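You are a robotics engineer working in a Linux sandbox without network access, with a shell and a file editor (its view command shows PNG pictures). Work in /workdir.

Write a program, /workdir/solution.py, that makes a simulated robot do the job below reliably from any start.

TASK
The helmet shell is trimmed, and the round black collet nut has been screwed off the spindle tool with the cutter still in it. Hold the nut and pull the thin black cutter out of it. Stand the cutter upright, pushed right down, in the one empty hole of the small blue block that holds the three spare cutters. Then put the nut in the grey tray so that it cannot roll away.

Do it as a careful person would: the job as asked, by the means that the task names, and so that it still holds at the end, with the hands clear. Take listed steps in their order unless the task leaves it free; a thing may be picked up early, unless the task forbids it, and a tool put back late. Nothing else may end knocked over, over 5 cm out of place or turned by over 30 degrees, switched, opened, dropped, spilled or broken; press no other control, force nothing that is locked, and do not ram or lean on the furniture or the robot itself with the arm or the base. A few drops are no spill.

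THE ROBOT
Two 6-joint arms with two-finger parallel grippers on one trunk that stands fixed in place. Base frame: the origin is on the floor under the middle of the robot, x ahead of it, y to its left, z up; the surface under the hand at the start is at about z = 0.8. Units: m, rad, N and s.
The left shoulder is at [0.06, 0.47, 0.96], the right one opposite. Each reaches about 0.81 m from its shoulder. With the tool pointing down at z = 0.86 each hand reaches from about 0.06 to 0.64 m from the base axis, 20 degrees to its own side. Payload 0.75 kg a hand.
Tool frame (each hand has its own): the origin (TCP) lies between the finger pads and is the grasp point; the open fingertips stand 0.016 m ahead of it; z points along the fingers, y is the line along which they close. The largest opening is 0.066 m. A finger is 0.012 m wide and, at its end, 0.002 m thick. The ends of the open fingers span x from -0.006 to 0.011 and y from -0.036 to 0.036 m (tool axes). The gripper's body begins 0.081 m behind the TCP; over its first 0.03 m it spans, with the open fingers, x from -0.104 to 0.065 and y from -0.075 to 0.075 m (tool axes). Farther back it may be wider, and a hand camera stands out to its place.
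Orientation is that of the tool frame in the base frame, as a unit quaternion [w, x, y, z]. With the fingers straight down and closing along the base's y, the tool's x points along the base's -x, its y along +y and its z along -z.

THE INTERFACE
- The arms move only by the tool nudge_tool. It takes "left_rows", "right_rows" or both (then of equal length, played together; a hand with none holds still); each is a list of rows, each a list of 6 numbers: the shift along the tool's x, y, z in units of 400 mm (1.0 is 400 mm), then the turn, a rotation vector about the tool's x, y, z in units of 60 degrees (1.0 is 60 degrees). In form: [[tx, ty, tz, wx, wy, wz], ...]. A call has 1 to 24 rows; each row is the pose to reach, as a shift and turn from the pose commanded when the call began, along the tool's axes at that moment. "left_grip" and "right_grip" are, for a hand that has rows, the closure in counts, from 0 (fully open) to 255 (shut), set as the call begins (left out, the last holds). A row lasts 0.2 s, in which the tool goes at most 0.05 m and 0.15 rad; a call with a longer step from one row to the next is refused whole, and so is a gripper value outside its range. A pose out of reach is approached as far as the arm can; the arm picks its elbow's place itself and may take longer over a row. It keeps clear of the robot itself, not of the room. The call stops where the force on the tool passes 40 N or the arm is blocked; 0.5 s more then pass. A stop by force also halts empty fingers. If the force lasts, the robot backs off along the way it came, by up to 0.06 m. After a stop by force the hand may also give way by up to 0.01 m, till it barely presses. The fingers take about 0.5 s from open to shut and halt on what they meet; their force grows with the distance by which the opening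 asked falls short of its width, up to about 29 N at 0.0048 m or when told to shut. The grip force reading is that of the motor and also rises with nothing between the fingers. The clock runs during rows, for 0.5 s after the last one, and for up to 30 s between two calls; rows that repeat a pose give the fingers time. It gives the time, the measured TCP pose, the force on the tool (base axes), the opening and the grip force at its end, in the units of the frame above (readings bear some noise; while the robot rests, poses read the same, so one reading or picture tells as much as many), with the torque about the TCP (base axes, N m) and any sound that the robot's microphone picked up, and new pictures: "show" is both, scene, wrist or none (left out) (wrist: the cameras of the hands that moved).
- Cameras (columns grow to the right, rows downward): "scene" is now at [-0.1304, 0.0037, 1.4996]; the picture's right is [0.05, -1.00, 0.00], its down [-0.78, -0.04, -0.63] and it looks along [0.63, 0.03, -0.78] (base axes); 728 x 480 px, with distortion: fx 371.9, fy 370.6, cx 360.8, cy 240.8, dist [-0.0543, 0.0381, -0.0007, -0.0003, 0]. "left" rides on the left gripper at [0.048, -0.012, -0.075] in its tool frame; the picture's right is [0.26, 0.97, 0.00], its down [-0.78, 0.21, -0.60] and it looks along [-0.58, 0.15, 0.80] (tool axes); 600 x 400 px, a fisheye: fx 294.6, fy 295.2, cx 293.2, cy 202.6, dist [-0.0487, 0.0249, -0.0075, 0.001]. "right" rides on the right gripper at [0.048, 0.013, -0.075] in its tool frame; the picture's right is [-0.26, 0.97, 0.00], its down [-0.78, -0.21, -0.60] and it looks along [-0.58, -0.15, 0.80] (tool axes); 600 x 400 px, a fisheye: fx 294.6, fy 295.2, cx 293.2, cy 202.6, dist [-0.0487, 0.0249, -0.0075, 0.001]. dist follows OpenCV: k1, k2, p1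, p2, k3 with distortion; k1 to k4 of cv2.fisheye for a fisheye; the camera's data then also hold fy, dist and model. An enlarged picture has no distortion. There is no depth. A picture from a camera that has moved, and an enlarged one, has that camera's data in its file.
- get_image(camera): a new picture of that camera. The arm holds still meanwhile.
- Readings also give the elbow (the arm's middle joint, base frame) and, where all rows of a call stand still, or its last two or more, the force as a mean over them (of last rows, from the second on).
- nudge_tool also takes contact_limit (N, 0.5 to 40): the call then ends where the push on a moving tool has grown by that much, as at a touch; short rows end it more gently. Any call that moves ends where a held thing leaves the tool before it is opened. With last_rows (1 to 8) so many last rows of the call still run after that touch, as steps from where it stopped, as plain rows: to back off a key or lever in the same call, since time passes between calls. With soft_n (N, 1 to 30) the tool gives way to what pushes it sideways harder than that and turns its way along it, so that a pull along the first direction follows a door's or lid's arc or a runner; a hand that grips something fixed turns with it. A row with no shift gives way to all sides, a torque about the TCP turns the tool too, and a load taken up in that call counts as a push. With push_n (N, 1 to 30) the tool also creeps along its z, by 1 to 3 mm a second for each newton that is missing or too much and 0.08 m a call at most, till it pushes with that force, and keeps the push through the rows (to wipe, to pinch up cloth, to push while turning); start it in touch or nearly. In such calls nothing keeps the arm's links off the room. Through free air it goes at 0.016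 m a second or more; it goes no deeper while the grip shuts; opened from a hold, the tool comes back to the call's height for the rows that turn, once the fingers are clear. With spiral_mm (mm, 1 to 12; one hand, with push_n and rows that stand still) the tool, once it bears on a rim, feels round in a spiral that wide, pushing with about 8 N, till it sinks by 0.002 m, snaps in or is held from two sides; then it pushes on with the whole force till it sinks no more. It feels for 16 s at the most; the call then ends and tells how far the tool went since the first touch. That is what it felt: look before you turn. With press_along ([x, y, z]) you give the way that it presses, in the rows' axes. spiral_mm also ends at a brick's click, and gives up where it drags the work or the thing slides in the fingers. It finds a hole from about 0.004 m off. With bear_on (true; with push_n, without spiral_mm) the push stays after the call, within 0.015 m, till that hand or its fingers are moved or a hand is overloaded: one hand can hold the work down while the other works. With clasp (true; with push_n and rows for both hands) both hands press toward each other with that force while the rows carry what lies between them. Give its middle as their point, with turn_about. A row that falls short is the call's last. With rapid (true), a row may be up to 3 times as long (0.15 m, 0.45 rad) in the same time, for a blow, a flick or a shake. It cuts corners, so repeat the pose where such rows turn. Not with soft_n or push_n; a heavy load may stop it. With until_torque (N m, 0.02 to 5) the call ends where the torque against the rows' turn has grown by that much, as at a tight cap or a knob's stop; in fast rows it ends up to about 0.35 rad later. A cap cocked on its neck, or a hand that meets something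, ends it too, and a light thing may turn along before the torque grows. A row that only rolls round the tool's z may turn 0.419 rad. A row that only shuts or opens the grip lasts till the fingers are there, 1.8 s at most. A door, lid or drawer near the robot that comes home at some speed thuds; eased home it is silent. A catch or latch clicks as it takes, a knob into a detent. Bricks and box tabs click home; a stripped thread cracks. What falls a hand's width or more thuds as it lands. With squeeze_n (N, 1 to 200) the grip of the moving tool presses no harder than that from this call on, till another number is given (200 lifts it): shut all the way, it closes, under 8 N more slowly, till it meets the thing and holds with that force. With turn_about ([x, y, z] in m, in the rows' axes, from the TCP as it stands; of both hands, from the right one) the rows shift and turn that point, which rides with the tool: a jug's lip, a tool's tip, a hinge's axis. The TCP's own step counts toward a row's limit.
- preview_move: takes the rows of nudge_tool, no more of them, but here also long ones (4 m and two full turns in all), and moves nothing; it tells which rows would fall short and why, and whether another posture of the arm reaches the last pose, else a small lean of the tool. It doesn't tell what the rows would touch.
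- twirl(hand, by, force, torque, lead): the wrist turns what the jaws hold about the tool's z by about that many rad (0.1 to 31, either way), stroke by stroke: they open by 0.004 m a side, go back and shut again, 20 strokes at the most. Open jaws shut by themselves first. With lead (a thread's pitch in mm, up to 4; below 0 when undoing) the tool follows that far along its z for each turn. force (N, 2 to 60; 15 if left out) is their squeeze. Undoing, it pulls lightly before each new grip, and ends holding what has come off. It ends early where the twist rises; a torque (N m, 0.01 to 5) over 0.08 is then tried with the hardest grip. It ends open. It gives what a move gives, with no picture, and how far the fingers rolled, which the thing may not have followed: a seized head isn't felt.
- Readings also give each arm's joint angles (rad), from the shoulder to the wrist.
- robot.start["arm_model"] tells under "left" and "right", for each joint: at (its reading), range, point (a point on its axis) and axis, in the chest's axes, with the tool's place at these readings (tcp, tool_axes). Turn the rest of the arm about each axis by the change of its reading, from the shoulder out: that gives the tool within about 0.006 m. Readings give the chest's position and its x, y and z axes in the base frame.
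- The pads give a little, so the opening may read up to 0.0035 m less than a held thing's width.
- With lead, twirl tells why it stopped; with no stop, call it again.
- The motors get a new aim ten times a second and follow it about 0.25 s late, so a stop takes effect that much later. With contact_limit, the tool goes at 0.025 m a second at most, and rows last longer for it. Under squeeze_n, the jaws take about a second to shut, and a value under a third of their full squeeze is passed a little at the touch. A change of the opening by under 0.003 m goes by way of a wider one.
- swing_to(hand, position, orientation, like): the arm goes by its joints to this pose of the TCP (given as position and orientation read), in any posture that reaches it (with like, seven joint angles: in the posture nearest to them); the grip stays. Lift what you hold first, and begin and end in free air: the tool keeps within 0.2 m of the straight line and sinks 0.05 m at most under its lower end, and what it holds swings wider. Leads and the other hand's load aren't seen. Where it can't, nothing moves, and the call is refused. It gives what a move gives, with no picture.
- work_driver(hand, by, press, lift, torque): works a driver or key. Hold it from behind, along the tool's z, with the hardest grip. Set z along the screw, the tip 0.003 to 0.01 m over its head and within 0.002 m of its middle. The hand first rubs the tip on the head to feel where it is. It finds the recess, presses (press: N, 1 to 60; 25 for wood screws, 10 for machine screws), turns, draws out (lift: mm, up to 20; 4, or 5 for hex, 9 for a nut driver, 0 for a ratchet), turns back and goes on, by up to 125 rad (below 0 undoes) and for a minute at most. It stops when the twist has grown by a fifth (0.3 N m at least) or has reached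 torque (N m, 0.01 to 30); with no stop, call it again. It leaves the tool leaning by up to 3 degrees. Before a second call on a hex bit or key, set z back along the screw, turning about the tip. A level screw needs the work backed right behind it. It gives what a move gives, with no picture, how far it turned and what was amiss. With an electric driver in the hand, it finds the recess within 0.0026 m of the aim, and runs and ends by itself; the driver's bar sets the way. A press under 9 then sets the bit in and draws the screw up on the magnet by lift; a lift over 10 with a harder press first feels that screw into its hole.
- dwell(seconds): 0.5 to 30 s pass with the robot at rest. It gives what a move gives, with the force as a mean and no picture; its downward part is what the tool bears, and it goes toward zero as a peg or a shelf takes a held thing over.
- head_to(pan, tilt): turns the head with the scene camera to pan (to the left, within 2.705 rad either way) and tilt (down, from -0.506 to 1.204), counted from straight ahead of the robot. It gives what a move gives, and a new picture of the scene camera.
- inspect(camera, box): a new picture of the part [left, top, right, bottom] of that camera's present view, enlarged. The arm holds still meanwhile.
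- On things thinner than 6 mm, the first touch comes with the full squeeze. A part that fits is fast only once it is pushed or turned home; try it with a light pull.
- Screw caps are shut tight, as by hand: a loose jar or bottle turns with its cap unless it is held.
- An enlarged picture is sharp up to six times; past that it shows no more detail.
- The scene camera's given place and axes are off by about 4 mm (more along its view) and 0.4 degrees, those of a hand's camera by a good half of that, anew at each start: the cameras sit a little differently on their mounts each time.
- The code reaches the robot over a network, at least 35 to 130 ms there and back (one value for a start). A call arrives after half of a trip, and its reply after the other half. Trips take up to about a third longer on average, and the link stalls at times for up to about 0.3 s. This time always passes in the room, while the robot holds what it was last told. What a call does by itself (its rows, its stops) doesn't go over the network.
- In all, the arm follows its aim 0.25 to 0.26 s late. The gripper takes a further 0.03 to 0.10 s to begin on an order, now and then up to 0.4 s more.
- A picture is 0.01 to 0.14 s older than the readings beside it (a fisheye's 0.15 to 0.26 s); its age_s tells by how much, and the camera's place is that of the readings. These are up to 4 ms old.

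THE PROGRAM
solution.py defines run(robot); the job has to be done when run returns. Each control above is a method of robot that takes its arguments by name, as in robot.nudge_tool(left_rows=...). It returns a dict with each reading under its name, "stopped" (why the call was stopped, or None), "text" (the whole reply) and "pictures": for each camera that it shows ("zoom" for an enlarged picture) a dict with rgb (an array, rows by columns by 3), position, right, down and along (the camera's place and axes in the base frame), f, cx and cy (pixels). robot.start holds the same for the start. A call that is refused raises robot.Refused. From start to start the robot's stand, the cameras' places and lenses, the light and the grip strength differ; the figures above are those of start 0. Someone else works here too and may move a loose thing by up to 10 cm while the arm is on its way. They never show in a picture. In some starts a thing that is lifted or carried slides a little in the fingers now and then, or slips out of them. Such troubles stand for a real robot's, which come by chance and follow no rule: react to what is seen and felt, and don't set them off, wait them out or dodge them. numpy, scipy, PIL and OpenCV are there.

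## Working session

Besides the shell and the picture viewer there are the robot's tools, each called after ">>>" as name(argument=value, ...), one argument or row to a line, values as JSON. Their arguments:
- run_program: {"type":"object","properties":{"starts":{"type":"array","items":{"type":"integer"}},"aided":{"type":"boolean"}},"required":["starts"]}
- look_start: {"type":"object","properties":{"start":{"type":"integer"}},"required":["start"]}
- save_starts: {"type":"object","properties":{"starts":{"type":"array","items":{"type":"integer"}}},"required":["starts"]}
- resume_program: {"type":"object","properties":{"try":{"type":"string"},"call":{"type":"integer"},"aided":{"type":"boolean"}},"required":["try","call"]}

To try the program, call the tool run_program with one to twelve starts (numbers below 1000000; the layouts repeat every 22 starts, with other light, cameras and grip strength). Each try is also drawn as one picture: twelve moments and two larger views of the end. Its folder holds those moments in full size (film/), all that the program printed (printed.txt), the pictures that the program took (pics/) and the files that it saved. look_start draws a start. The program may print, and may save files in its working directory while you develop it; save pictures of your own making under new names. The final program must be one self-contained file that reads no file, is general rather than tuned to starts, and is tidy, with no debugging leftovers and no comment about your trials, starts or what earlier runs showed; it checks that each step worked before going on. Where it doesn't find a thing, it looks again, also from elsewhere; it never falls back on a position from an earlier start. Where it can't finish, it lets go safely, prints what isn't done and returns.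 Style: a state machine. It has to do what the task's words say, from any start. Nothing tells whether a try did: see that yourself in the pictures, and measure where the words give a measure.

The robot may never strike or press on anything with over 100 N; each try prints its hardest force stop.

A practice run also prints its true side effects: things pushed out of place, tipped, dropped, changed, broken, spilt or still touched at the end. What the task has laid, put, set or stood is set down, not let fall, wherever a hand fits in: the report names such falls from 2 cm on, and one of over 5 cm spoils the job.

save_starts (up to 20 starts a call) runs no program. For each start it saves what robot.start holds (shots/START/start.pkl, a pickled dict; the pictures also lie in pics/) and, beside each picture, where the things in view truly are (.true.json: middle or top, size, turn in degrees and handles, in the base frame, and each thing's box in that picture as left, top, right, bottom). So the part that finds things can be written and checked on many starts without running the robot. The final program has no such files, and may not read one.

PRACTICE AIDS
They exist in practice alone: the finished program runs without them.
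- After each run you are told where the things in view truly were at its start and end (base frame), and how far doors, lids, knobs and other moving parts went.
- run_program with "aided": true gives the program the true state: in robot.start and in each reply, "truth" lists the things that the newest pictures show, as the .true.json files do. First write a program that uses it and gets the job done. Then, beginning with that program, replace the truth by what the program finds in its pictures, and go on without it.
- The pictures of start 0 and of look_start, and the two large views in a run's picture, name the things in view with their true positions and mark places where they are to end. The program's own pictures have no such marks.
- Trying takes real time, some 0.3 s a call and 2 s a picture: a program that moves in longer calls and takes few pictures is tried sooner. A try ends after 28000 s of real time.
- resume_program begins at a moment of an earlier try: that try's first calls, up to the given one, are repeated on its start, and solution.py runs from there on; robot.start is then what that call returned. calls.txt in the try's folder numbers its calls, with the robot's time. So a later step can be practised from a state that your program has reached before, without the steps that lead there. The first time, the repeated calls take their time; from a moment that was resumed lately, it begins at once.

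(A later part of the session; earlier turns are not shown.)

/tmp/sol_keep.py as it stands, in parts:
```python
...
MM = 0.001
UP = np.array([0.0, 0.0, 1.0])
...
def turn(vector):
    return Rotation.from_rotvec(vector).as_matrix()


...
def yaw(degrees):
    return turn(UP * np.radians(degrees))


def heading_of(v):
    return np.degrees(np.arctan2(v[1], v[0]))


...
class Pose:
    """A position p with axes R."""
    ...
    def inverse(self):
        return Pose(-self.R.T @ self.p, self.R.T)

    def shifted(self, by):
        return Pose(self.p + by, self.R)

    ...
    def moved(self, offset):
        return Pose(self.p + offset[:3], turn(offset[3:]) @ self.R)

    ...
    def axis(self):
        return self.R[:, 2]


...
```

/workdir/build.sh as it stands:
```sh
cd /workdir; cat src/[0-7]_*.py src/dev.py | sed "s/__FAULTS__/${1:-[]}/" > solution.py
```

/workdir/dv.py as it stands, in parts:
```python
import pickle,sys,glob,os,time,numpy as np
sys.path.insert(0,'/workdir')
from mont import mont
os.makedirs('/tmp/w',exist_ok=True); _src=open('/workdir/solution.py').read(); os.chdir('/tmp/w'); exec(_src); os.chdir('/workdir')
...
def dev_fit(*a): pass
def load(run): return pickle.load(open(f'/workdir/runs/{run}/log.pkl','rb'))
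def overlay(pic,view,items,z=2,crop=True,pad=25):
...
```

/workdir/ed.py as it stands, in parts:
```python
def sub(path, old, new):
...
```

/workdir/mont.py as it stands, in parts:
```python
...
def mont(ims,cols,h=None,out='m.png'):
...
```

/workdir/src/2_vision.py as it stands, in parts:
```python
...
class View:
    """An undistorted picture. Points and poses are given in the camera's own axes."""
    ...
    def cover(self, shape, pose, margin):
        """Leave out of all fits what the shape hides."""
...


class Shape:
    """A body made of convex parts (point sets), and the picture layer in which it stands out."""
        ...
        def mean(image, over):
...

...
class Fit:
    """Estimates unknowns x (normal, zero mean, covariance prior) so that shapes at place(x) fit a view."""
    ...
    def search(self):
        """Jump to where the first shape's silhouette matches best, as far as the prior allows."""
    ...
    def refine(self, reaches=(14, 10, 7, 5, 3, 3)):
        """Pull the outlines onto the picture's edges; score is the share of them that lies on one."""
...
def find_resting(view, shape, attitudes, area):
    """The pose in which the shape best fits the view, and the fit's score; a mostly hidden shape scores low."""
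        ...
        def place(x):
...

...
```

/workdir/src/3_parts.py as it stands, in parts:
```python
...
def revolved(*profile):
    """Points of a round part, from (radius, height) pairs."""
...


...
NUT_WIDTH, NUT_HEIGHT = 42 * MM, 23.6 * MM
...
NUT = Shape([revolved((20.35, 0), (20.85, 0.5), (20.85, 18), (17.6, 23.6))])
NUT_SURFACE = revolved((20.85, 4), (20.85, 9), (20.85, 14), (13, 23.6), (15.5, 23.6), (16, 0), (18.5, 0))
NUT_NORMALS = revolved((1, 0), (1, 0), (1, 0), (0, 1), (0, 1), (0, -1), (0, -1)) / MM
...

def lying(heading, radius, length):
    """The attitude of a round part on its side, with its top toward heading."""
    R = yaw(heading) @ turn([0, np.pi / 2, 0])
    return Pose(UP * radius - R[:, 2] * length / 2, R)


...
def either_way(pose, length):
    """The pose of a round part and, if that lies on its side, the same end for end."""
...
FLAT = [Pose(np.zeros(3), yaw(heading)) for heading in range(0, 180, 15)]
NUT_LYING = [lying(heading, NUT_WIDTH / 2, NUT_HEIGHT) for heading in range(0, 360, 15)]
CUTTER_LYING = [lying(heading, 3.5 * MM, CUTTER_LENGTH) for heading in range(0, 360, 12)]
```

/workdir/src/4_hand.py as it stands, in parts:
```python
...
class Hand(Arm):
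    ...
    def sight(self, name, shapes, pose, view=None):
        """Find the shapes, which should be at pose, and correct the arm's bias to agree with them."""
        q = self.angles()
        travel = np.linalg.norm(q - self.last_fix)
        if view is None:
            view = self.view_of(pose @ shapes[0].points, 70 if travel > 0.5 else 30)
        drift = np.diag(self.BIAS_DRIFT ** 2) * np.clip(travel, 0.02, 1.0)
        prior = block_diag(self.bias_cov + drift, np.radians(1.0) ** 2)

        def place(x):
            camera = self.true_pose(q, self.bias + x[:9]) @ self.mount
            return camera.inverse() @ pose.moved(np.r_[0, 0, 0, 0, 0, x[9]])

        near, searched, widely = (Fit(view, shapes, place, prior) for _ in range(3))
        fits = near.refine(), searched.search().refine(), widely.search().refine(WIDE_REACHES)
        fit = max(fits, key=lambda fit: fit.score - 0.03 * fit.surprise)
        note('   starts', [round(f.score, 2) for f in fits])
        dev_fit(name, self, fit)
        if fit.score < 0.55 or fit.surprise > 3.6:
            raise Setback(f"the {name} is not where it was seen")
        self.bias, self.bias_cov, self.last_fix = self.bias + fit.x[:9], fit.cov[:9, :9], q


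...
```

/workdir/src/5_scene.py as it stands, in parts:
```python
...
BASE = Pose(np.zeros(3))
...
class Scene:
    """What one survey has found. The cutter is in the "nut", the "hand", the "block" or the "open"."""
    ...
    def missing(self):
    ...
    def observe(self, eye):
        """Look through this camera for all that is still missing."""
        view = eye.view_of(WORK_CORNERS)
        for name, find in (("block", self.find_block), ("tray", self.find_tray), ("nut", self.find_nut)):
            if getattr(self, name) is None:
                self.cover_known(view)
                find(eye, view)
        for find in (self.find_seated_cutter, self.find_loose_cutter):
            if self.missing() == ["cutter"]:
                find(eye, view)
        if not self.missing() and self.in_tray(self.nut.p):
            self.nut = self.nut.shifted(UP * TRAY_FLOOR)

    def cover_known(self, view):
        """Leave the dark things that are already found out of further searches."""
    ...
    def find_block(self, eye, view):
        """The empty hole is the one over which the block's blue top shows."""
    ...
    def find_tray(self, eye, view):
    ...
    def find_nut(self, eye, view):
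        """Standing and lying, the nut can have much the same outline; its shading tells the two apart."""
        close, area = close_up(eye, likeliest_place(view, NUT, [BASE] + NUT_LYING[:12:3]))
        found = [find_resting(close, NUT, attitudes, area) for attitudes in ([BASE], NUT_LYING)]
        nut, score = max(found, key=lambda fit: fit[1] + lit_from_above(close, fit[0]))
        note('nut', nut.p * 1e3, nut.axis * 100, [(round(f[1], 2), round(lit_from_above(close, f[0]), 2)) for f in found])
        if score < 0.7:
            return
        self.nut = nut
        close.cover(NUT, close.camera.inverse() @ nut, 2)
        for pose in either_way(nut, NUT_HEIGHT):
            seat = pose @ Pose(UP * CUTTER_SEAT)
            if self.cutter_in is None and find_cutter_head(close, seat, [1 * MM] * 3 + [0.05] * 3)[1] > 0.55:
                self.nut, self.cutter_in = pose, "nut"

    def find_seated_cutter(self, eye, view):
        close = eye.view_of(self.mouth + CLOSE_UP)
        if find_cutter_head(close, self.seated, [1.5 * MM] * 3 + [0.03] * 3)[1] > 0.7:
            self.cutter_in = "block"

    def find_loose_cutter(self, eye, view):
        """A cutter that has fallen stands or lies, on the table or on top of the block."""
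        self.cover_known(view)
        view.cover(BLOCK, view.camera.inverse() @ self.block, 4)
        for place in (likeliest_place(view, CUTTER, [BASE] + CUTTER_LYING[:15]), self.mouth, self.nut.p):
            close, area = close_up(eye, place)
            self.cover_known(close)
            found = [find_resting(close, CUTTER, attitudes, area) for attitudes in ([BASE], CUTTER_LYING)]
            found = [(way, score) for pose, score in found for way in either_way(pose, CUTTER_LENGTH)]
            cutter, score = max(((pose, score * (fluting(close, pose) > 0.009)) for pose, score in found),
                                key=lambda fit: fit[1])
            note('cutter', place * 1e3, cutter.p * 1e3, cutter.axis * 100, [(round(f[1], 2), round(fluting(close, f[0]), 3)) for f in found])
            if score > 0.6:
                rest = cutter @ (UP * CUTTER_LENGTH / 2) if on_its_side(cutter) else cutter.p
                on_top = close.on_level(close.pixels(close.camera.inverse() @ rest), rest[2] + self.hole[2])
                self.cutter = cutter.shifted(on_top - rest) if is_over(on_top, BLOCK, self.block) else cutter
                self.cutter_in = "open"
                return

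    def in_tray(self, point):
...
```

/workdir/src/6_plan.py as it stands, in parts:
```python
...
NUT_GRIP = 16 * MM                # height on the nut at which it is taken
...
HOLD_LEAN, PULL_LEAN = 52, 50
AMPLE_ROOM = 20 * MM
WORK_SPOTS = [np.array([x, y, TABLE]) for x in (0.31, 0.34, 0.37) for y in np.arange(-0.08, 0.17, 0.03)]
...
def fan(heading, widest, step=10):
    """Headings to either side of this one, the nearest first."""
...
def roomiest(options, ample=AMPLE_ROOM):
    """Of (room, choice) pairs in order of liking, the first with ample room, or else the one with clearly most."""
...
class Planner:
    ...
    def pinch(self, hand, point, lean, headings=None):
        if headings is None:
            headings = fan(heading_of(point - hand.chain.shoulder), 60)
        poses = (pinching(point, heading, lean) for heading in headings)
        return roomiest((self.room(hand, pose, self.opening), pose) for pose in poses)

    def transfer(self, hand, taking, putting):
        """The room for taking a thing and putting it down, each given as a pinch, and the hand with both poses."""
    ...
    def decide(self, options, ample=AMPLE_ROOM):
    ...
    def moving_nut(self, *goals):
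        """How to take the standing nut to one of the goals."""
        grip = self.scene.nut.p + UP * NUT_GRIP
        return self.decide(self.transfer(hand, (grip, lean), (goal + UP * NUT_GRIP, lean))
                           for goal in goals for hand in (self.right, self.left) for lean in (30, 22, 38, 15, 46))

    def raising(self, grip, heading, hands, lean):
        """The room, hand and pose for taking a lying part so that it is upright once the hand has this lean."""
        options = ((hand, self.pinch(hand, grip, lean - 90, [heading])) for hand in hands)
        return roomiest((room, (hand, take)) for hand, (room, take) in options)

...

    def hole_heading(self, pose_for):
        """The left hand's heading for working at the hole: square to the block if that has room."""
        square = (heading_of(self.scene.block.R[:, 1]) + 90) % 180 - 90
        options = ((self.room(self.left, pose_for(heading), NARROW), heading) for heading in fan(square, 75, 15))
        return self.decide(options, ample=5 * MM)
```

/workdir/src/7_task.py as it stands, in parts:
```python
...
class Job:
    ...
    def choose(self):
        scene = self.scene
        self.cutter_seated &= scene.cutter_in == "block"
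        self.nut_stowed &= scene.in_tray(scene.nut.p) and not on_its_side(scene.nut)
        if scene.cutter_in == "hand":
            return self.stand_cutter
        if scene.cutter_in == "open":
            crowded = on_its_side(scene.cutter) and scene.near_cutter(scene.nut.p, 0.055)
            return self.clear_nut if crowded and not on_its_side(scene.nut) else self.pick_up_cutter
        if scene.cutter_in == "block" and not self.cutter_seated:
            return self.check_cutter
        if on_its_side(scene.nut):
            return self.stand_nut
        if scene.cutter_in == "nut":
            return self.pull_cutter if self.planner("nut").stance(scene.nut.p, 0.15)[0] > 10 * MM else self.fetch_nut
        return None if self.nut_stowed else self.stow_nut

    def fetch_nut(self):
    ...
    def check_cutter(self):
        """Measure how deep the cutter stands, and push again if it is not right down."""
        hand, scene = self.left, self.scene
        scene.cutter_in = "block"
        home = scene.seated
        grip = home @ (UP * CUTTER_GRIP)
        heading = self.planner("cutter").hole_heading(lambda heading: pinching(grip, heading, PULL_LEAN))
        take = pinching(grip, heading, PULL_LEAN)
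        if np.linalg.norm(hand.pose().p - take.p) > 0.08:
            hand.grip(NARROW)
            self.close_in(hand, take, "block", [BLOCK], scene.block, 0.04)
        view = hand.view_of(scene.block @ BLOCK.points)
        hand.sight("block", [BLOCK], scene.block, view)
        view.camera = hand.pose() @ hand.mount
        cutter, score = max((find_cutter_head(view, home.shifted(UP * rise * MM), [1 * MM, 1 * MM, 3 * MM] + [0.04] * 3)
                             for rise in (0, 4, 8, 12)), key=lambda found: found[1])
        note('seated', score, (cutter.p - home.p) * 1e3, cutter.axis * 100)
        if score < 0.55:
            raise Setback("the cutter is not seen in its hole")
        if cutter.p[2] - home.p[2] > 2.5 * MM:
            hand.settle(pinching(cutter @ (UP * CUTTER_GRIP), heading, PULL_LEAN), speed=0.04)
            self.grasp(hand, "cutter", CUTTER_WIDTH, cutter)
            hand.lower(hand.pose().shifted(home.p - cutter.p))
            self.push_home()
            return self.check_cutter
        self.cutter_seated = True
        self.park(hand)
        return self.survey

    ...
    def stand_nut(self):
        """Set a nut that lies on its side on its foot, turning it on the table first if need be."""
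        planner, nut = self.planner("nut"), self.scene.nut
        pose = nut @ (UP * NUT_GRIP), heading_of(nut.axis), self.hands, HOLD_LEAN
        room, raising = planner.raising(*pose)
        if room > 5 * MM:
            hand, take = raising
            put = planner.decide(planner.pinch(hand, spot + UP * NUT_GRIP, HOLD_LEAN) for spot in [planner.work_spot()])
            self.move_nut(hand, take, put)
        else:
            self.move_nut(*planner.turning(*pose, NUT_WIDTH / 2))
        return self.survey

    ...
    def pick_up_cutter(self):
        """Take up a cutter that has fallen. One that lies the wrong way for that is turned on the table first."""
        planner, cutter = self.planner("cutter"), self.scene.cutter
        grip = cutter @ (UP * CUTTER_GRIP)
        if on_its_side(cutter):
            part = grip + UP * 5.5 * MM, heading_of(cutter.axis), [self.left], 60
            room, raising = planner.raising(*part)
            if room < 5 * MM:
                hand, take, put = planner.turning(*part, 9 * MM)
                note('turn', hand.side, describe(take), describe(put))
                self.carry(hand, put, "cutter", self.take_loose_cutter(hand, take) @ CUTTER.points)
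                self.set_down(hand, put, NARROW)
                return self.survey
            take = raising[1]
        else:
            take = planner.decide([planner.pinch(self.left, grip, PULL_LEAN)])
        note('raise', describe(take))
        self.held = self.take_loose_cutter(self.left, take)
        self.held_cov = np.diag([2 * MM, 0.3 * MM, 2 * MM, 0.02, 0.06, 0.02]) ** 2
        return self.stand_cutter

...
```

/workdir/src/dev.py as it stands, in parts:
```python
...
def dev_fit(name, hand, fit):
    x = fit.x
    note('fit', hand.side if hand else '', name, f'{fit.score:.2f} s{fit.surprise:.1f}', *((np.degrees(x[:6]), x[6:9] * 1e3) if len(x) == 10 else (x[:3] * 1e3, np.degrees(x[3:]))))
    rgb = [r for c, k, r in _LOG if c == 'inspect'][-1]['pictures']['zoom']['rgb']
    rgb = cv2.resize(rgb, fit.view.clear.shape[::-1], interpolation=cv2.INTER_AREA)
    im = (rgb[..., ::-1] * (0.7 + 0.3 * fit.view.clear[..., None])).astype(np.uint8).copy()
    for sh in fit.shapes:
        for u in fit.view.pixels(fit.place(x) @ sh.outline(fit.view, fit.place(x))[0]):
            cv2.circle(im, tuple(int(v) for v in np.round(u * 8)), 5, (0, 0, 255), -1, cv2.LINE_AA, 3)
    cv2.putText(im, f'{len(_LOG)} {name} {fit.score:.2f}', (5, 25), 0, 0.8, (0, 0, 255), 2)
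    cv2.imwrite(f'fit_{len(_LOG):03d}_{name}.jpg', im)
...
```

```bash
cd /workdir; for n in 31 32 33 34 36; do echo "-- $n"; sed -n '/FAULT rim/,$p' runs/019_start$n/notes.txt | grep -vE "== (recover|prepare|survey|choose)|starts" | cut -c1-140 | head -24; done
```

```text
-- 31
[117] FAULT rim 0 [83.4 28.8 83.9]
[121] SETBACK dev slip
[124] block 0.989 [463.3 174.2 800. ] 90.51 [ 15.3 -20.2  -6.3 -19.6]
[124] tray 0.658 [ 456.4 -183.5  800. ] 90.257
[125] nut [ 410.1 -170.2  821. ] [93.7 34.9  0. ] [(0.57, -0.45), (0.46, -0.31)]
[128] nut [ 425.1 -168.2  800. ] [  0.   0. 100.] [(0.56, -0.45), (0.4, -0.33)]
[130] fit left block 0.99 s1.1 [-1.1  0.3  0.1  1.2  1.1  0.1] [4.7 1.8 0.2]
[132] nut [ 422.5 -162.5  800. ] [  0.   0. 100.] [(0.45, 0.23), (0.55, -0.18)]
[134] fit left block 0.97 s0.4 [-0.1  0.  -0.1  0.3  0.3  0. ] [ 1.  -0.1  0.1]
[136] nut [ 421.6 -162.1  800. ] [  0.   0. 100.] [(0.38, -0.04), (0.47, -0.44)]
[139] fit right block 0.95 s0.7 [ 0.1 -0.3 -0.4  0.8 -1.3  1.3] [-0.5  1.8  0.1]
[141] nut [ 426.7 -170.8  800. ] [  0.   0. 100.] [(0.54, 0.55), (0.46, -0.11)]
[143] fit right block 0.00 s0.0 [0. 0. 0. 0. 0. 0.] [0. 0. 0.]
[145] nut [ 426.7 -170.7  800. ] [  0.   0. 100.] [(0.41, -0.2), (0.42, -0.45)]
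[146] SETBACK not seen: the nut and the cutter
[148] block 1.0 [463.2 174.2 800. ] 90.606 [ 16.5   1.7  -8.5 -19.2]
[148] tray 0.802 [ 459.1 -185.6  800. ] 90.508
[149] nut [ 425.7 -168.8  800. ] [  0.   0. 100.] [(0.55, -0.44), (0.42, -0.32)]
[152] nut [ 425.1 -168.1  800. ] [  0.   0. 100.] [(0.55, -0.45), (0.41, -0.33)]
[154] fit left block 0.99 s1.0 [-1.1 -0.   0.1  1.2  0.5 -0.1] [3.4 3.7 0. ]
[156] nut [ 423.7 -166.7  800. ] [  0.   0. 100.] [(0.43, 0.17), (0.62, -0.13)]
[158] fit left block 0.97 s0.3 [-0.1  0.  -0.1  0.1  0.3 -0.1] [ 1.  -1.   0.3]
[160] nut [ 422.2 -163.   800. ] [  0.   0. 100.] [(0.4, -0.04), (0.49, -0.43)]
[163] fit right block 0.95 s0.7 [ 0.  -0.2 -0.3  0.8 -1.1  1.3] [-0.2  1.7  0.1]
-- 32
[99] FAULT rim 12 [102.4  33.   83.6]
[103] SETBACK dev slip
[106] block 1.0 [452.9 116.7 800. ] 90.434 [ 23.3  -7.4  -7.4 -10.2]
[106] tray 0.816 [ 452.9 -246.2  800. ] 90.663
[107] nut [490.6  -0.3 821. ] [99.5 10.2  0. ] [(0.55, 0.47), (0.68, 0.56)]
[110] nut [491.9  -1.1 821. ] [98.2 19.1  0. ] [(0.57, 0.47), (0.65, 0.57)]
[112] fit left block 0.97 s1.0 [ 0.6  0.2 -0.2 -2.7 -0.3 -0.2] [ 0.1 -4.3  0.4]
[114] nut [501.2   1.1 821. ] [-95.   31.2   0. ] [(0.14, -0.53), (0.31, -0.29)]
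[116] fit left block 0.94 s0.2 [-0.   0.  -0.   0.1  0.2  0. ] [ 0.8 -0.2  0.1]
[118] nut [419.1  93.3 800. ] [  0.   0. 100.] [(0.12, -0.82), (0.16, -0.92)]
[121] fit right block 0.96 s0.6 [-0.1 -0.4 -0.1  0.9 -0.4  1.3] [-1.7 -1.3  0. ]
[123] nut [415.8 142.1 800. ] [  0.   0. 100.] [(0.14, -0.41), (0.23, -0.55)]
[125] fit right block 0.88 s0.2 [-0.   0.   0.   0.2 -0.  -0.1] [-0.  -0.4 -0.1]
[127] nut [510.8   3.6 821. ] [-96.9 -24.9   0. ] [(0.7, 0.51), (0.79, 0.76)]
[127] fit  head 0.08 s0.6 [-0.3  0.1 -0.3] [ 0.3 -1.  -0.7]
[127] fit  head 0.00 s0.0 [0. 0. 0.] [0. 0. 0.]
[128] fit  head 0.00 s0.0 [0. 0. 0.] [0. 0. 0.]
[129] cutter [ 363.2 -193.9  803.5] [ 350.1 -161.6  800. ] [  0.   0. 100.] [(0.0, 0.003), (0.09, 0.002), (0.09, -0.002)]
[130] cutter [453.3  71.7 830. ] [410.   85.6 800. ] [  0.   0. 100.] [(0.05, 0.015), (0.92, 0.001), (0.92, -0.001)]
[131] cutter [510.8   3.6 821. ] [477.2 -26.2 800. ] [  0.   0. 100.] [(0.0, -0.001), (0.29, -0.005), (0.29, 0.005)]
[132] SETBACK not seen: the cutter
[134] block 1.0 [452.8 116.6 800. ] 90.488 [ 23.   -6.2 -11.3 -15. ]
[134] tray 0.819 [ 452.4 -246.3  800. ] 90.656
[135] nut [508.2   1.1 821. ] [-99.5 -10.2   0. ] [(0.56, 0.47), (0.64, 0.69)]
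-- 33
[101] FAULT rim 9 [105.2  57.9  86.4]
[105] SETBACK dev slip
[108] block 0.989 [441.9 226.  800. ] 89.18 [ 20.4 -12.8  -1.3 -15.4]
[108] tray 0.776 [ 443.8 -134.8  800. ] 90.486
[109] nut [430.6  57.3 821. ] [-99.9   4.1   0. ] [(0.41, 0.05), (0.61, 0.49)]
[112] nut [431.5  57.1 821. ] [-99.9   3.8   0. ] [(0.45, 0.1), (0.61, 0.53)]
[114] fit left block 0.98 s0.7 [ 0.  -0.1  0.1  0.7  1.  -1.7] [0.6 1.5 0.3]
[116] nut [431.5  58.  821. ] [-99.7   8.1   0. ] [(0.29, -0.66), (0.56, -0.36)]
[118] fit left block 0.97 s0.2 [ 0.   0.  -0.   0.1  0.1 -0. ] [-0.1  0.3 -0. ]
[120] nut [414.4  52.9 821. ] [-5.4 99.9  0. ] [(0.14, -0.78), (0.37, -0.56)]
[123] fit right block 0.97 s1.0 [ 0.8 -0.  -0.1 -2.2  0.2 -0.3] [-2.1  3.3  0.4]
[125] nut [430.7  57.7 821. ] [-99.7  -7.8   0. ] [(0.35, -0.18), (0.61, -0.33)]
[127] fit right block 0.99 s0.3 [ 0.   0.   0.   0.2 -0.1  0.2] [-0.2 -0.2 -0.1]
[129] nut [417.7  64.9 800. ] [  0.   0. 100.] [(0.28, -0.17), (0.46, -0.57)]
[130] SETBACK not seen: the nut and the cutter
[132] block 0.989 [441.9 226.  800. ] 89.412 [ 24.4 -21.6 -11.1 -16.8]
[132] tray 0.823 [ 443.8 -134.7  800. ] 90.457
[133] nut [430.4  57.3 821. ] [-99.9   3.7   0. ] [(0.39, 0.11), (0.61, 0.5)]
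[136] nut [431.4  57.2 821. ] [-99.9   3.7   0. ] [(0.49, 0.1), (0.62, 0.53)]
[138] fit left block 0.98 s0.6 [-0.1 -0.1  0.2  0.4  0.9 -1.1] [-0.   2.2  0.1]
[140] nut [432.1  58.  821. ] [-99.7   7.9   0. ] [(0.24, -0.65), (0.55, -0.36)]
[142] fit left block 1.00 s0.2 [ 0.   0.  -0.   0.1  0.  -0.1] [-0.1  0.2 -0. ]
[144] nut [429.3  58.3 800. ] [  0.   0. 100.] [(0.26, -0.29), (0.38, -0.43)]
[147] fit right block 0.97 s0.9 [ 0.7 -0.  -0.2 -2.2  0.4 -0.6] [-1.2  3.4  0.6]
-- 34
[114] FAULT rim 11 [73.5 55.4 92.6]
[118] SETBACK dev slip
[121] block 0.989 [450.3 175.  800. ] 90.203 [ 15.6  -5.7  -7.  -15.3]
[121] tray 0.702 [ 448.5 -182.1  800. ] 90.155
[122] nut [ 453.  -189.9  800. ] [  0.   0. 100.] [(0.67, 0.13), (0.67, -0.36)]
[125] nut [ 452.3 -189.7  800. ] [  0.   0. 100.] [(0.64, 0.16), (0.7, -0.36)]
[127] fit left block 1.00 s0.4 [-0.4 -0.1 -0.   0.5  0.2  0.4] [1.2 1.2 0.1]
[129] nut [ 454.2 -193.6  800. ] [  0.   0. 100.] [(0.63, 0.16), (0.67, -0.13)]
[131] fit left block 0.92 s0.2 [-0.1 -0.  -0.   0.1  0.   0. ] [ 0.3 -0.2  0.1]
[133] nut [ 436.1 -199.4  800. ] [  0.   0. 100.] [(0.06, 0.06), (0.38, -0.41)]
[136] fit right block 0.95 s0.7 [ 0.5 -0.1 -0.2 -1.9 -0.2 -0.1] [-1.4  2.4  0.2]
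[138] nut [ 454.5 -193.8  800. ] [  0.   0. 100.] [(0.6, 0.18), (0.62, -0.29)]
[140] fit right block 0.99 s0.4 [-0.1  0.1  0.   0.4 -0.1  0. ] [ 0.2 -0.3 -0.2]
[142] nut [ 454.1 -192.8  800. ] [  0.   0. 100.] [(0.79, 0.23), (0.8, -0.46)]
[142] fit  head 0.10 s1.4 [-0.5  0.5 -0.7] [-2. -2.  0.]
[143] fit  head 0.00 s0.0 [0. 0. 0.] [0. 0. 0.]
[144] cutter [ 359.2 -217.7  803.5] [ 355.9 -246.7  800. ] [  0.   0. 100.] [(0.04, -0.001), (0.06, 0.002), (0.06, -0.002)]
[145] cutter [450.4 130.  830. ] [411.  102.1 800. ] [  0.   0. 100.] [(0.25, 0.004), (0.87, -0.003), (0.87, 0.003)]
[146] cutter [ 454.1 -192.8  800. ] [ 439.3 -161.9  800. ] [  0.   0. 100.] [(0.18, -0.001), (0.08, 0.0), (0.08, -0.0)]
[147] SETBACK not seen: the cutter
[149] block 1.0 [450.3 174.9 800. ] 90.239 [ 20.6  -5.8  -0.2 -17.6]
[149] tray 0.709 [ 449.3 -183.1  800. ] 90.328
[150] nut [ 452.8 -189.8  800. ] [  0.   0. 100.] [(0.65, 0.1), (0.65, -0.37)]
[153] nut [ 452.2 -189.7  800. ] [  0.   0. 100.] [(0.67, 0.16), (0.63, -0.35)]
-- 36
[104] FAULT rim 9 [109.4  67.   85.6]
[108] SETBACK dev slip
[111] block 1.0 [454.7 225.1 800. ] 90.181 [ 25.2  -6.5  -6.8 -15.5]
[111] tray 0.81 [ 454.3 -142.   800. ] 91.808
[112] nut [400.1  23.4 800. ] [  0.   0. 100.] [(0.81, 0.14), (0.69, -0.46)]
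[112] fit  head 0.00 s0.0 [0. 0. 0.] [0. 0. 0.]
[113] fit  head 1.00 s0.8 [ 0.1 -1.  -0.2] [ 0.6 -0.4 -0. ]
[113] == stow_nut
[113] nut by right ([400.1  23.2 824.5] h95 l22) ([ 454.1 -142.   828.5] h10 l22)
[117] fit right nut 0.64 s0.6 [-0.2  0.7  0.3  0.3 -0.8  0.4] [ 0.5  0.3 -0.9]
[119] fit right nut 0.49 s2.3 [-0.3 -0.3  0.2  1.4 -0.6 -1. ] [ 0.3 -2.7  0.7]
[119] SETBACK the nut is not where it was seen
[124] block 0.989 [454.7 225.2 800. ] 90.128 [ 26.9  -5.5  -4.9 -18.5]
[124] tray 0.821 [ 454.2 -141.8  800. ] 91.929
[125] nut [400.   23.5 800. ] [  0.   0. 100.] [(0.8, 0.14), (0.7, -0.45)]
[125] fit  head 0.00 s0.0 [0. 0. 0.] [0. 0. 0.]
[126] fit  head 1.00 s0.8 [ 0.1 -1.1 -0.2] [ 0.5 -0.4 -0. ]
[126] == stow_nut
[126] nut by right ([400.1  23.3 824.5] h95 l22) ([ 454.  -141.8  828.5] h10 l22)
[130] fit right nut 0.64 s0.5 [-0.3  0.4  0.1  0.7 -0.   0.1] [ 1.8  0.3 -0.4]
[132] fit right nut 0.50 s1.6 [-0.3 -0.2  0.2  1.4 -0.7 -1.1] [ 0.1 -3.3  0.1]
[132] SETBACK the nut is not where it was seen
[137] block 1.0 [454.7 225.1 800. ] 90.046 [ 24.5  -6.2  -5.8 -16.9]
[137] tray 0.807 [ 454.3 -141.9  800. ] 91.743
```

```bash
cd /workdir && cat > b16.py <<'E'
from dv import *
ims=[]
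for n,i in ((31,125),(32,107),(33,109),(34,122),(36,112),(36,119),(33,116),(34,129)):
    start,log=load(f'019_start{n}')
    rgb=log[i-1][2]['pictures']['zoom']['rgb'][...,::-1].copy()
    cv2.putText(rgb,f'{n}:{i}',(5,25),0,.8,(0,0,255),2); ims.append(rgb)
mont(ims,4,340)
E
python3 b16.py; python3 -c "
import cv2; m=cv2.imread('/workdir/m.png'); print(m.shape)"
```

```text
(680, 2064, 3)
```

View /workdir/m.png

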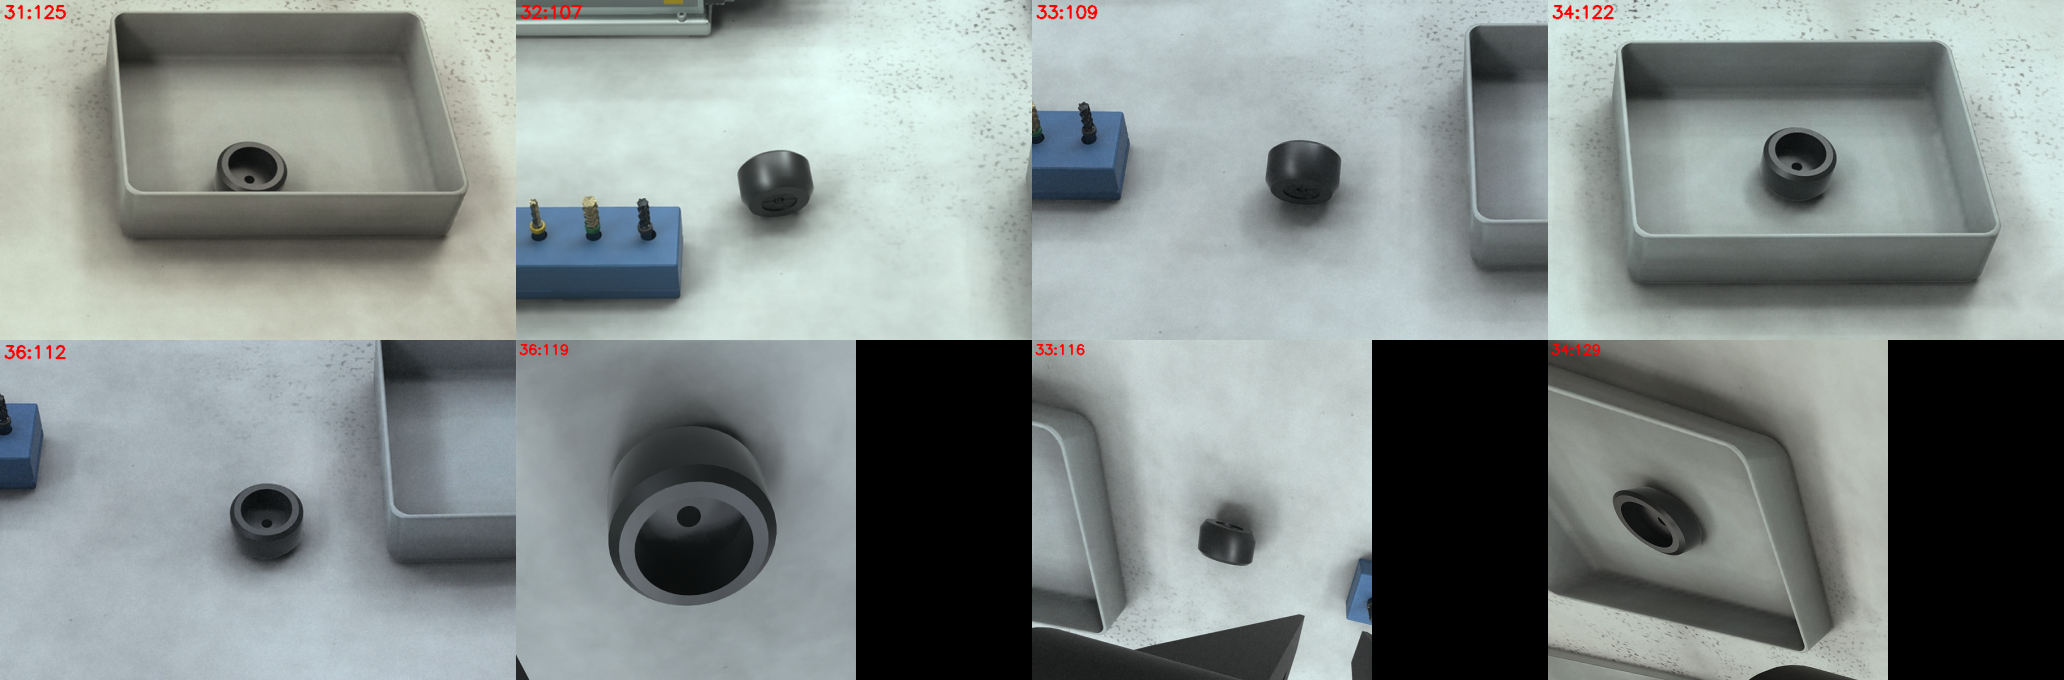

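```bash
cd /workdir && cat > b17.py <<'E'
from dv import *
import itertools as it
cases=[]
def add(n,i,pose,fin):
    start,log=load(f'019_start{n}'); pic=log[i-1][2]['pictures']['zoom']; cases.append((n,i,pic,View(pic,fin),pose))
def inv(x,y,z=.8): return Pose([x,y,z+NUT_HEIGHT],turn([np.pi,0,0]))
def ly(x,y,h): return lying(h,NUT_WIDTH/2,NUT_HEIGHT).shifted([x,y,.8])
add(36,119,inv(.4,.023),520); add(36,117,inv(.4,.023),520); add(36,112,inv(.4,.023),1500); add(34,122,inv(.453,-.19,.804),1500)
add(32,107,ly(.5,0,189),1500); add(33,109,ly(.42,.057,178),1500); add(33,116,ly(.42,.057,178),520)
def run(shape,show=False):
    out=[];ims=[]
    for n,i,pic,v,pose in cases:
        tc=v.camera.inverse(); s=0.012 if v.f<600 else 0.004
        f=Fit(v,[shape],lambda x:tc@pose.moved(x),np.diag([.01,.01,s,.04,.04,.15])**2).search().refine((14,10,7,5,3,3,3))
        out.append(round(f.score,2))
        if show: ims.append(overlay(pic,v,[(shape,f.place(f.x))],2,pad=14))
    if show: mont(ims,4,330)
    return out
res=[]
for rf,hf,hs,rt in it.product((18,18.6),(2,3,4),(17,18,19),(17,17.6)):
    sh=Shape([revolved((rf,0),(20.85,hf),(20.85,hs),(rt,23.6))]); o=run(sh); res.append((round(np.mean(o),3),(rf,hf,hs,rt),o))
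res.sort(reverse=True)
for r in res[:6]: print(r)
print('old',run(NUT))
rf,hf,hs,rt=res[0][1]; run(Shape([revolved((rf,0),(20.85,hf),(20.85,hs),(rt,23.6))]),True)
E
python3 b17.py
```

```text
(np.float64(0.771), (18.6, 3, 19, 17.6), [0.62, 0.59, 0.79, 0.67, 0.95, 0.89, 0.89])
(np.float64(0.771), (18.6, 2, 19, 17.6), [0.62, 0.62, 0.79, 0.64, 0.96, 0.88, 0.89])
(np.float64(0.77), (18.6, 3, 18, 17.6), [0.6, 0.59, 0.77, 0.66, 0.97, 0.92, 0.88])
(np.float64(0.77), (18, 2, 19, 17.6), [0.62, 0.62, 0.79, 0.64, 0.95, 0.88, 0.89])
(np.float64(0.769), (18, 3, 19, 17.6), [0.6, 0.59, 0.78, 0.67, 0.96, 0.89, 0.89])
(np.float64(0.76), (18, 3, 19, 17), [0.6, 0.59, 0.78, 0.63, 0.96, 0.89, 0.87])
old [0.66, 0.64, 0.79, 0.67, 0.99, 0.91, 0.57]
```

View /workdir/m.png

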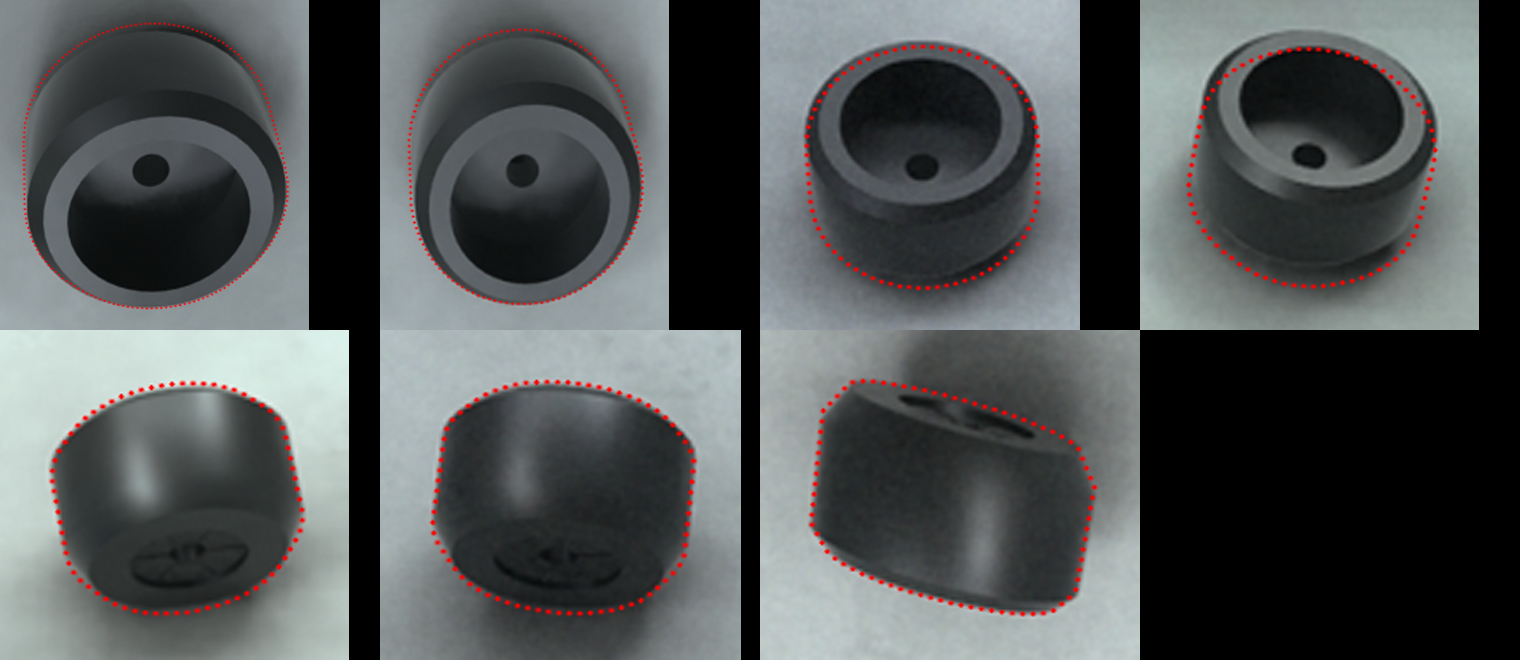

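```bash
cd /workdir && python3 - <<'E'
s=open('b17.py').read()
s=s[:s.index('def run(')]+'''
for n,i,pic,v,pose in cases:
    tc=v.camera.inverse(); s=0.012 if v.f<600 else 0.004
    for sh in (NUT,Shape([revolved((18.6,0),(20.85,2),(20.85,18.5),(17.6,23.6))])):
        f=Fit(v,[sh],lambda x:tc@pose.moved(x),np.diag([.01,.01,s,.04,.04,.15])**2).search().refine((14,10,7,5,3,3,3))
        p=pose.moved(f.x); print(n,i,round(f.score,2),p@sh.middle*1e3,p.axis,end=' | ')
        if pose.axis[2]<-.5:
            for r in (14,14.5,15):
                g=Fit(v,[sh,Shape([revolved((r,0))])],lambda x:tc@pose.moved(x),np.diag([.01,.01,s,.04,.04,.15])**2).search().refine(); print(r,round(g.score,2),end=' ')
        print()
'''
open('b18.py','w').write(s)
E
python3 b18.py
```

```text
36 119 0.66 [396.18  20.1  817.75] [ 0.04  0.02 -1.  ] | 14 0.5 14.5 0.54 15 0.55 
36 119 0.62 [396.14  19.71 818.95] [ 0.04  0.04 -1.  ] | 14 0.46 14.5 0.67 15 0.66 
36 117 0.64 [398.12  19.69 820.68] [ 0.03  0.02 -1.  ] | 14 0.51 14.5 0.59 15 0.65 
36 117 0.59 [398.09  19.01 822.43] [ 0.01  0.03 -1.  ] | 14 0.53 14.5 0.63 15 0.66 
36 112 0.79 [393.16  23.18 817.65] [ 0.04  0.   -1.  ] | 14 0.62 14.5 0.58 15 0.68 
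36 112 0.79 [393.06  23.17 818.24] [ 0.07 -0.   -1.  ] | 14 0.63 14.5 0.65 15 0.68 
34 122 0.67 [ 448.47 -188.79  815.01] [-0.03 -0.02 -1.  ] | 14 0.55 14.5 0.66 15 0.7 
34 122 0.63 [ 448.37 -188.77  815.4 ] [-0.   -0.03 -1.  ] | 14 0.59 14.5 0.7 15 0.7 
32 107 0.99 [503.68   0.55 816.14] [-0.97 -0.18 -0.18] | 
32 107 0.96 [502.28   0.59 817.83] [-0.97 -0.17 -0.15] | 
33 109 0.91 [426.75  57.92 816.57] [-0.98  0.1  -0.19] | 
33 109 0.89 [425.58  57.81 818.16] [-0.98  0.07 -0.17] | 
33 116 0.57 [438.67  45.68 825.28] [-0.99  0.04 -0.09] | 
33 116 0.93 [443.02  44.92 822.63] [-0.96  0.02 -0.27] | 
```

```bash
cd /workdir && python3 - <<'E'
from ed import sub
p='src/3_parts.py'
sub(p,'(16, 0), (18.5, 0))','(15.6, 0), (17.2, 0))')
sub(p,'''def lying(heading, radius, length):
    """The attitude of a round part on its side, with its top toward heading."""
    R = yaw(heading) @ turn([0, np.pi / 2, 0])
    return Pose(UP * radius - R[:, 2] * length / 2, R)
''','''def lying(heading, height, length, tilt=90):
    """The attitude of a round part on its side, with its middle at this height and its top toward heading."""
    R = yaw(heading) @ turn([0, np.radians(tilt), 0])
    return Pose(UP * height - R[:, 2] * length / 2, R)
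''')
sub(p,'''NUT_LYING = [lying(heading, NUT_WIDTH / 2, NUT_HEIGHT) for heading in range(0, 360, 15)]''',
'''NUT_OVERTURNED = Pose(UP * NUT_HEIGHT, turn([np.pi, 0, 0]))
NUT_LYING = [lying(heading, 20 * MM, NUT_HEIGHT, 100) for heading in range(0, 360, 15)]  # its top is the heavy end''')
sub('src/4_hand.py','fit.score < 0.55 or','fit.score < 0.45 or')
p='src/5_scene.py'
sub(p,'''        for name, find in (("block", self.find_block), ("tray", self.find_tray), ("nut", self.find_nut)):
            if getattr(self, name) is None:
                self.cover_known(view)
                find(eye, view)
        for find in (self.find_seated_cutter, self.find_loose_cutter):
            if self.missing() == ["cutter"]:
                find(eye, view)
        if not self.missing() and self.in_tray(self.nut.p):
''','''        for name, find in (("block", self.find_block), ("tray", self.find_tray), ("nut", self.find_nut)):
            if name in self.missing():
                self.cover_known(view)
                find(eye, view)
        if "cutter" in self.missing() and "block" not in self.missing():
            self.find_seated_cutter(eye)
        if self.missing() == ["cutter"]:
            self.find_loose_cutter(eye, view)
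        if not self.missing() and self.in_tray(self.nut.p):
''')
sub(p,'def find_seated_cutter(self, eye, view):','def find_seated_cutter(self, eye):')
sub(p,'''        found = [find_resting(close, NUT, attitudes, area) for attitudes in ([BASE], NUT_LYING)]
''','''        self.cover_known(close)
        found = [find_resting(close, NUT, attitudes, area) for attitudes in ([BASE], [NUT_OVERTURNED], NUT_LYING)]
''')
sub(p,'''        if score < 0.7:
            return
        self.nut = nut
        close.cover(NUT, close.camera.inverse() @ nut, 2)
        for pose in either_way(nut, NUT_HEIGHT):
''','''        if score < 0.55:
            return
        self.nut = nut
        close.cover(NUT, close.camera.inverse() @ nut, 2)
        for pose in either_way(nut, NUT_HEIGHT):
''')
p='src/6_plan.py'
sub(p,'''        grip = self.scene.nut.p + UP * NUT_GRIP
''','''        grip = self.scene.nut @ (UP * NUT_HEIGHT / 2) + UP * (NUT_GRIP - NUT_HEIGHT / 2)
''')
sub(p,'for lean in (30, 22, 38, 15, 46))','for lean in (30, 22, 38, 15, 46, 2))')
sub(p,'headings = fan(heading_of(point - hand.chain.shoulder), 60)','headings = fan(heading_of(point - hand.chain.shoulder), 60 if abs(lean) > 10 else 120)')
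s=open(p).read()
a=s.index('    def raising'); b=s.index('    def hole_heading')
s=s[:a]+'''    def raising(self, grip, heading, hands, leans):
        """The room, hand and pose for taking a lying part, leaning back so that leaning forward raises it."""
        options = ((hand, self.pinch(hand, grip, lean, [heading])) for lean in leans for hand in hands)
        return roomiest((room, (hand, take)) for hand, (room, take) in options)

    def turning(self, grip, heading, hands, leans, height):
        """How to lay a lying part down anew, gripped at this height, so that it can be raised from there."""
        spots = sorted((spot + UP * height for spot in WORK_SPOTS), key=lambda spot: np.linalg.norm(spot - grip))
        places = ((spot, goal) for spot in spots[::2] for goal in fan(heading, 160, 40))
        good = ((spot, goal) for spot, goal in places
                if all(self.raising(spot, goal + off, hands, leans)[0] >= AMPLE_ROOM for off in (0, -15, 15)))
        ways = [(hand, flip, lean)
                for hand, lean, flip in itertools.product((self.left, self.right), (0, 15, -15, 30, -30), (0, 180))
                if self.pinch(hand, grip, lean, [heading + flip])[0] > -2 * MM]
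        return self.decide(self.transfer(hand, (grip, lean, [heading + flip]), (spot, lean, [goal + flip]))
                           for spot, goal in itertools.islice(good, 12) for hand, flip, lean in ways)

'''+s[b:]
open(p,'w').write(s)
p='src/7_task.py'
sub(p,'''        """Set a nut that lies on its side on its foot, turning it on the table first if need be."""
        planner, nut = self.planner("nut"), self.scene.nut
        pose = nut @ (UP * NUT_GRIP), heading_of(nut.axis), self.hands, HOLD_LEAN
        room, raising = planner.raising(*pose)
''','''        """Set a nut that lies on its side on a flat end, turning it on the table first if need be."""
        planner, nut = self.planner("nut"), self.scene.nut
        ways = [nut] if self.scene.cutter_in == "nut" else either_way(nut, NUT_HEIGHT)
        parts = [(way @ (UP * NUT_GRIP), heading_of(way.axis), self.hands, (-38, -28, -18)) for way in ways]
        room, raising = roomiest(planner.raising(*part) for part in parts)
''')
sub(p,'planner.turning(*pose, NUT_WIDTH / 2)','planner.turning(*parts[0], NUT_WIDTH / 2)')
sub(p,'heading_of(cutter.axis), [self.left], 60','heading_of(cutter.axis), [self.left], [-30]')
sub(p,'''        return None if self.nut_stowed else self.stow_nut
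''','''        return None if self.nut_stowed else self.stow_nut
''')
E
sh build.sh; cat > b19.py <<'E'
from dv import *
G=Scene.observe.__globals__
G['note']=lambda *a: print('   ',*[round(x,2) if isinstance(x,float) else x for x in a]) if a[0]=='nut' else None
for n,idx in ((31,(125,128,132,141)),(32,(107,110,114,127)),(33,(109,116,125)),(34,(122,129,138)),(36,(112,)),(35,(7,))):
    start,log=load(f'019_start{n}'); print(n)
    first=[r['pictures']['zoom'] for c,k,r in log[:idx[0]] if c=='inspect' and k['camera']=='scene'][-2]
    sc=Scene(); v=View(first,1500); sc.find_block(None,v); sc.find_tray(None,v)
    if sc.block is None:
        v=View([r['pictures']['zoom'] for c,k,r in log if c=='inspect' and k['camera']=='scene'][0],1500); sc.find_block(None,v)
    for i in idx:
        cam=log[i-1][1]['camera']; fin=1500 if cam=='scene' else 520
        class Eye:
            def view_of(s,p): return View(log[i-1][2]['pictures']['zoom'],fin)
        v=View(log[i-2][2]['pictures']['zoom'],fin); sc.nut=None; sc.cutter_in='block'; sc.cover_known(v); print('  ',i,cam,end=''); sc.find_nut(Eye(),v)
E
python3 b19.py 2>&1 | cut -c1-170
```

```text
31
   125 scene    nut [ 422.64 -167.81  823.6 ] [   0.   -0. -100.] [(0.9, -0.47), (0.92, -0.08), (0.83, -0.52)]
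   128 scene    nut [ 421.98 -167.15  823.6 ] [  -0.   -0. -100.] [(0.9, -0.46), (0.94, -0.04), (0.87, -0.55)]
   132 left    nut [ 332.72 -184.49  822.05] [ 98.48   0.   -17.36] [(0.0, 0.13), (0.0, 0.06), (0.0, 0.32)]
   141 right    nut [ 259.14 -271.04  822.05] [ 98.48   0.   -17.36] [(0.0, -0.18), (0.0, -0.14), (0.0, -0.08)]
32
   107 scene    nut [510.04   2.35 822.05] [-96.96 -17.23 -17.36] [(0.55, 0.47), (0.6, 0.38), (0.99, 0.76)]
   110 scene    nut [511.29   2.22 822.05] [-97.23 -15.65 -17.36] [(0.55, 0.47), (0.6, 0.41), (0.99, 0.76)]
   114 left    nut [481.79   0.76 822.05] [-96.55 -19.4  -17.36] [(0.22, -0.01), (0.18, -0.28), (0.69, 0.27)]
   127 right    nut [524.64   1.49 822.05] [-96.06 -21.71 -17.36] [(0.75, 0.52), (0.85, 0.44), (1.0, 0.77)]
33
   109 scene    nut [433.86  56.54 822.05] [-97.98   9.92 -17.36] [(0.42, 0.07), (0.49, 0.07), (0.82, 0.71)]
   116 left    nut [453.09  44.49 822.05] [-98.46   1.9  -17.36] [(0.32, -0.67), (0.29, -0.61), (0.65, 0.3)]
   125 right    nut [435.16  64.11 822.05] [-97.79  11.67 -17.36] [(0.36, -0.02), (0.38, 0.06), (0.87, 0.44)]
34
   122 scene    nut [ 452.98 -189.88  800.  ] [  0.   0. 100.] [(0.66, 0.12), (0.63, 0.05), (0.65, -0.4)]
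   129 left    nut [ 357.28 -202.93  800.  ] [  0.   0. 100.] [(0.0, 0.26), (0.0, 0.23), (0.09, 0.06)]
   138 right    nut [ 272.2  -253.44  823.6 ] [   0.   -0. -100.] [(0.0, -0.04), (0.0, -0.04), (0.0, -0.15)]
36
   112 scene    nut [396.8   23.37 823.6 ] [   0.   -0. -100.] [(0.79, 0.15), (0.79, 0.26), (0.77, -0.36)]
35
   7 scene    nut [469.05 -51.48 800.  ] [  0.   0. 100.] [(0.87, 0.88), (0.88, 0.5), (0.94, 0.43)]
```

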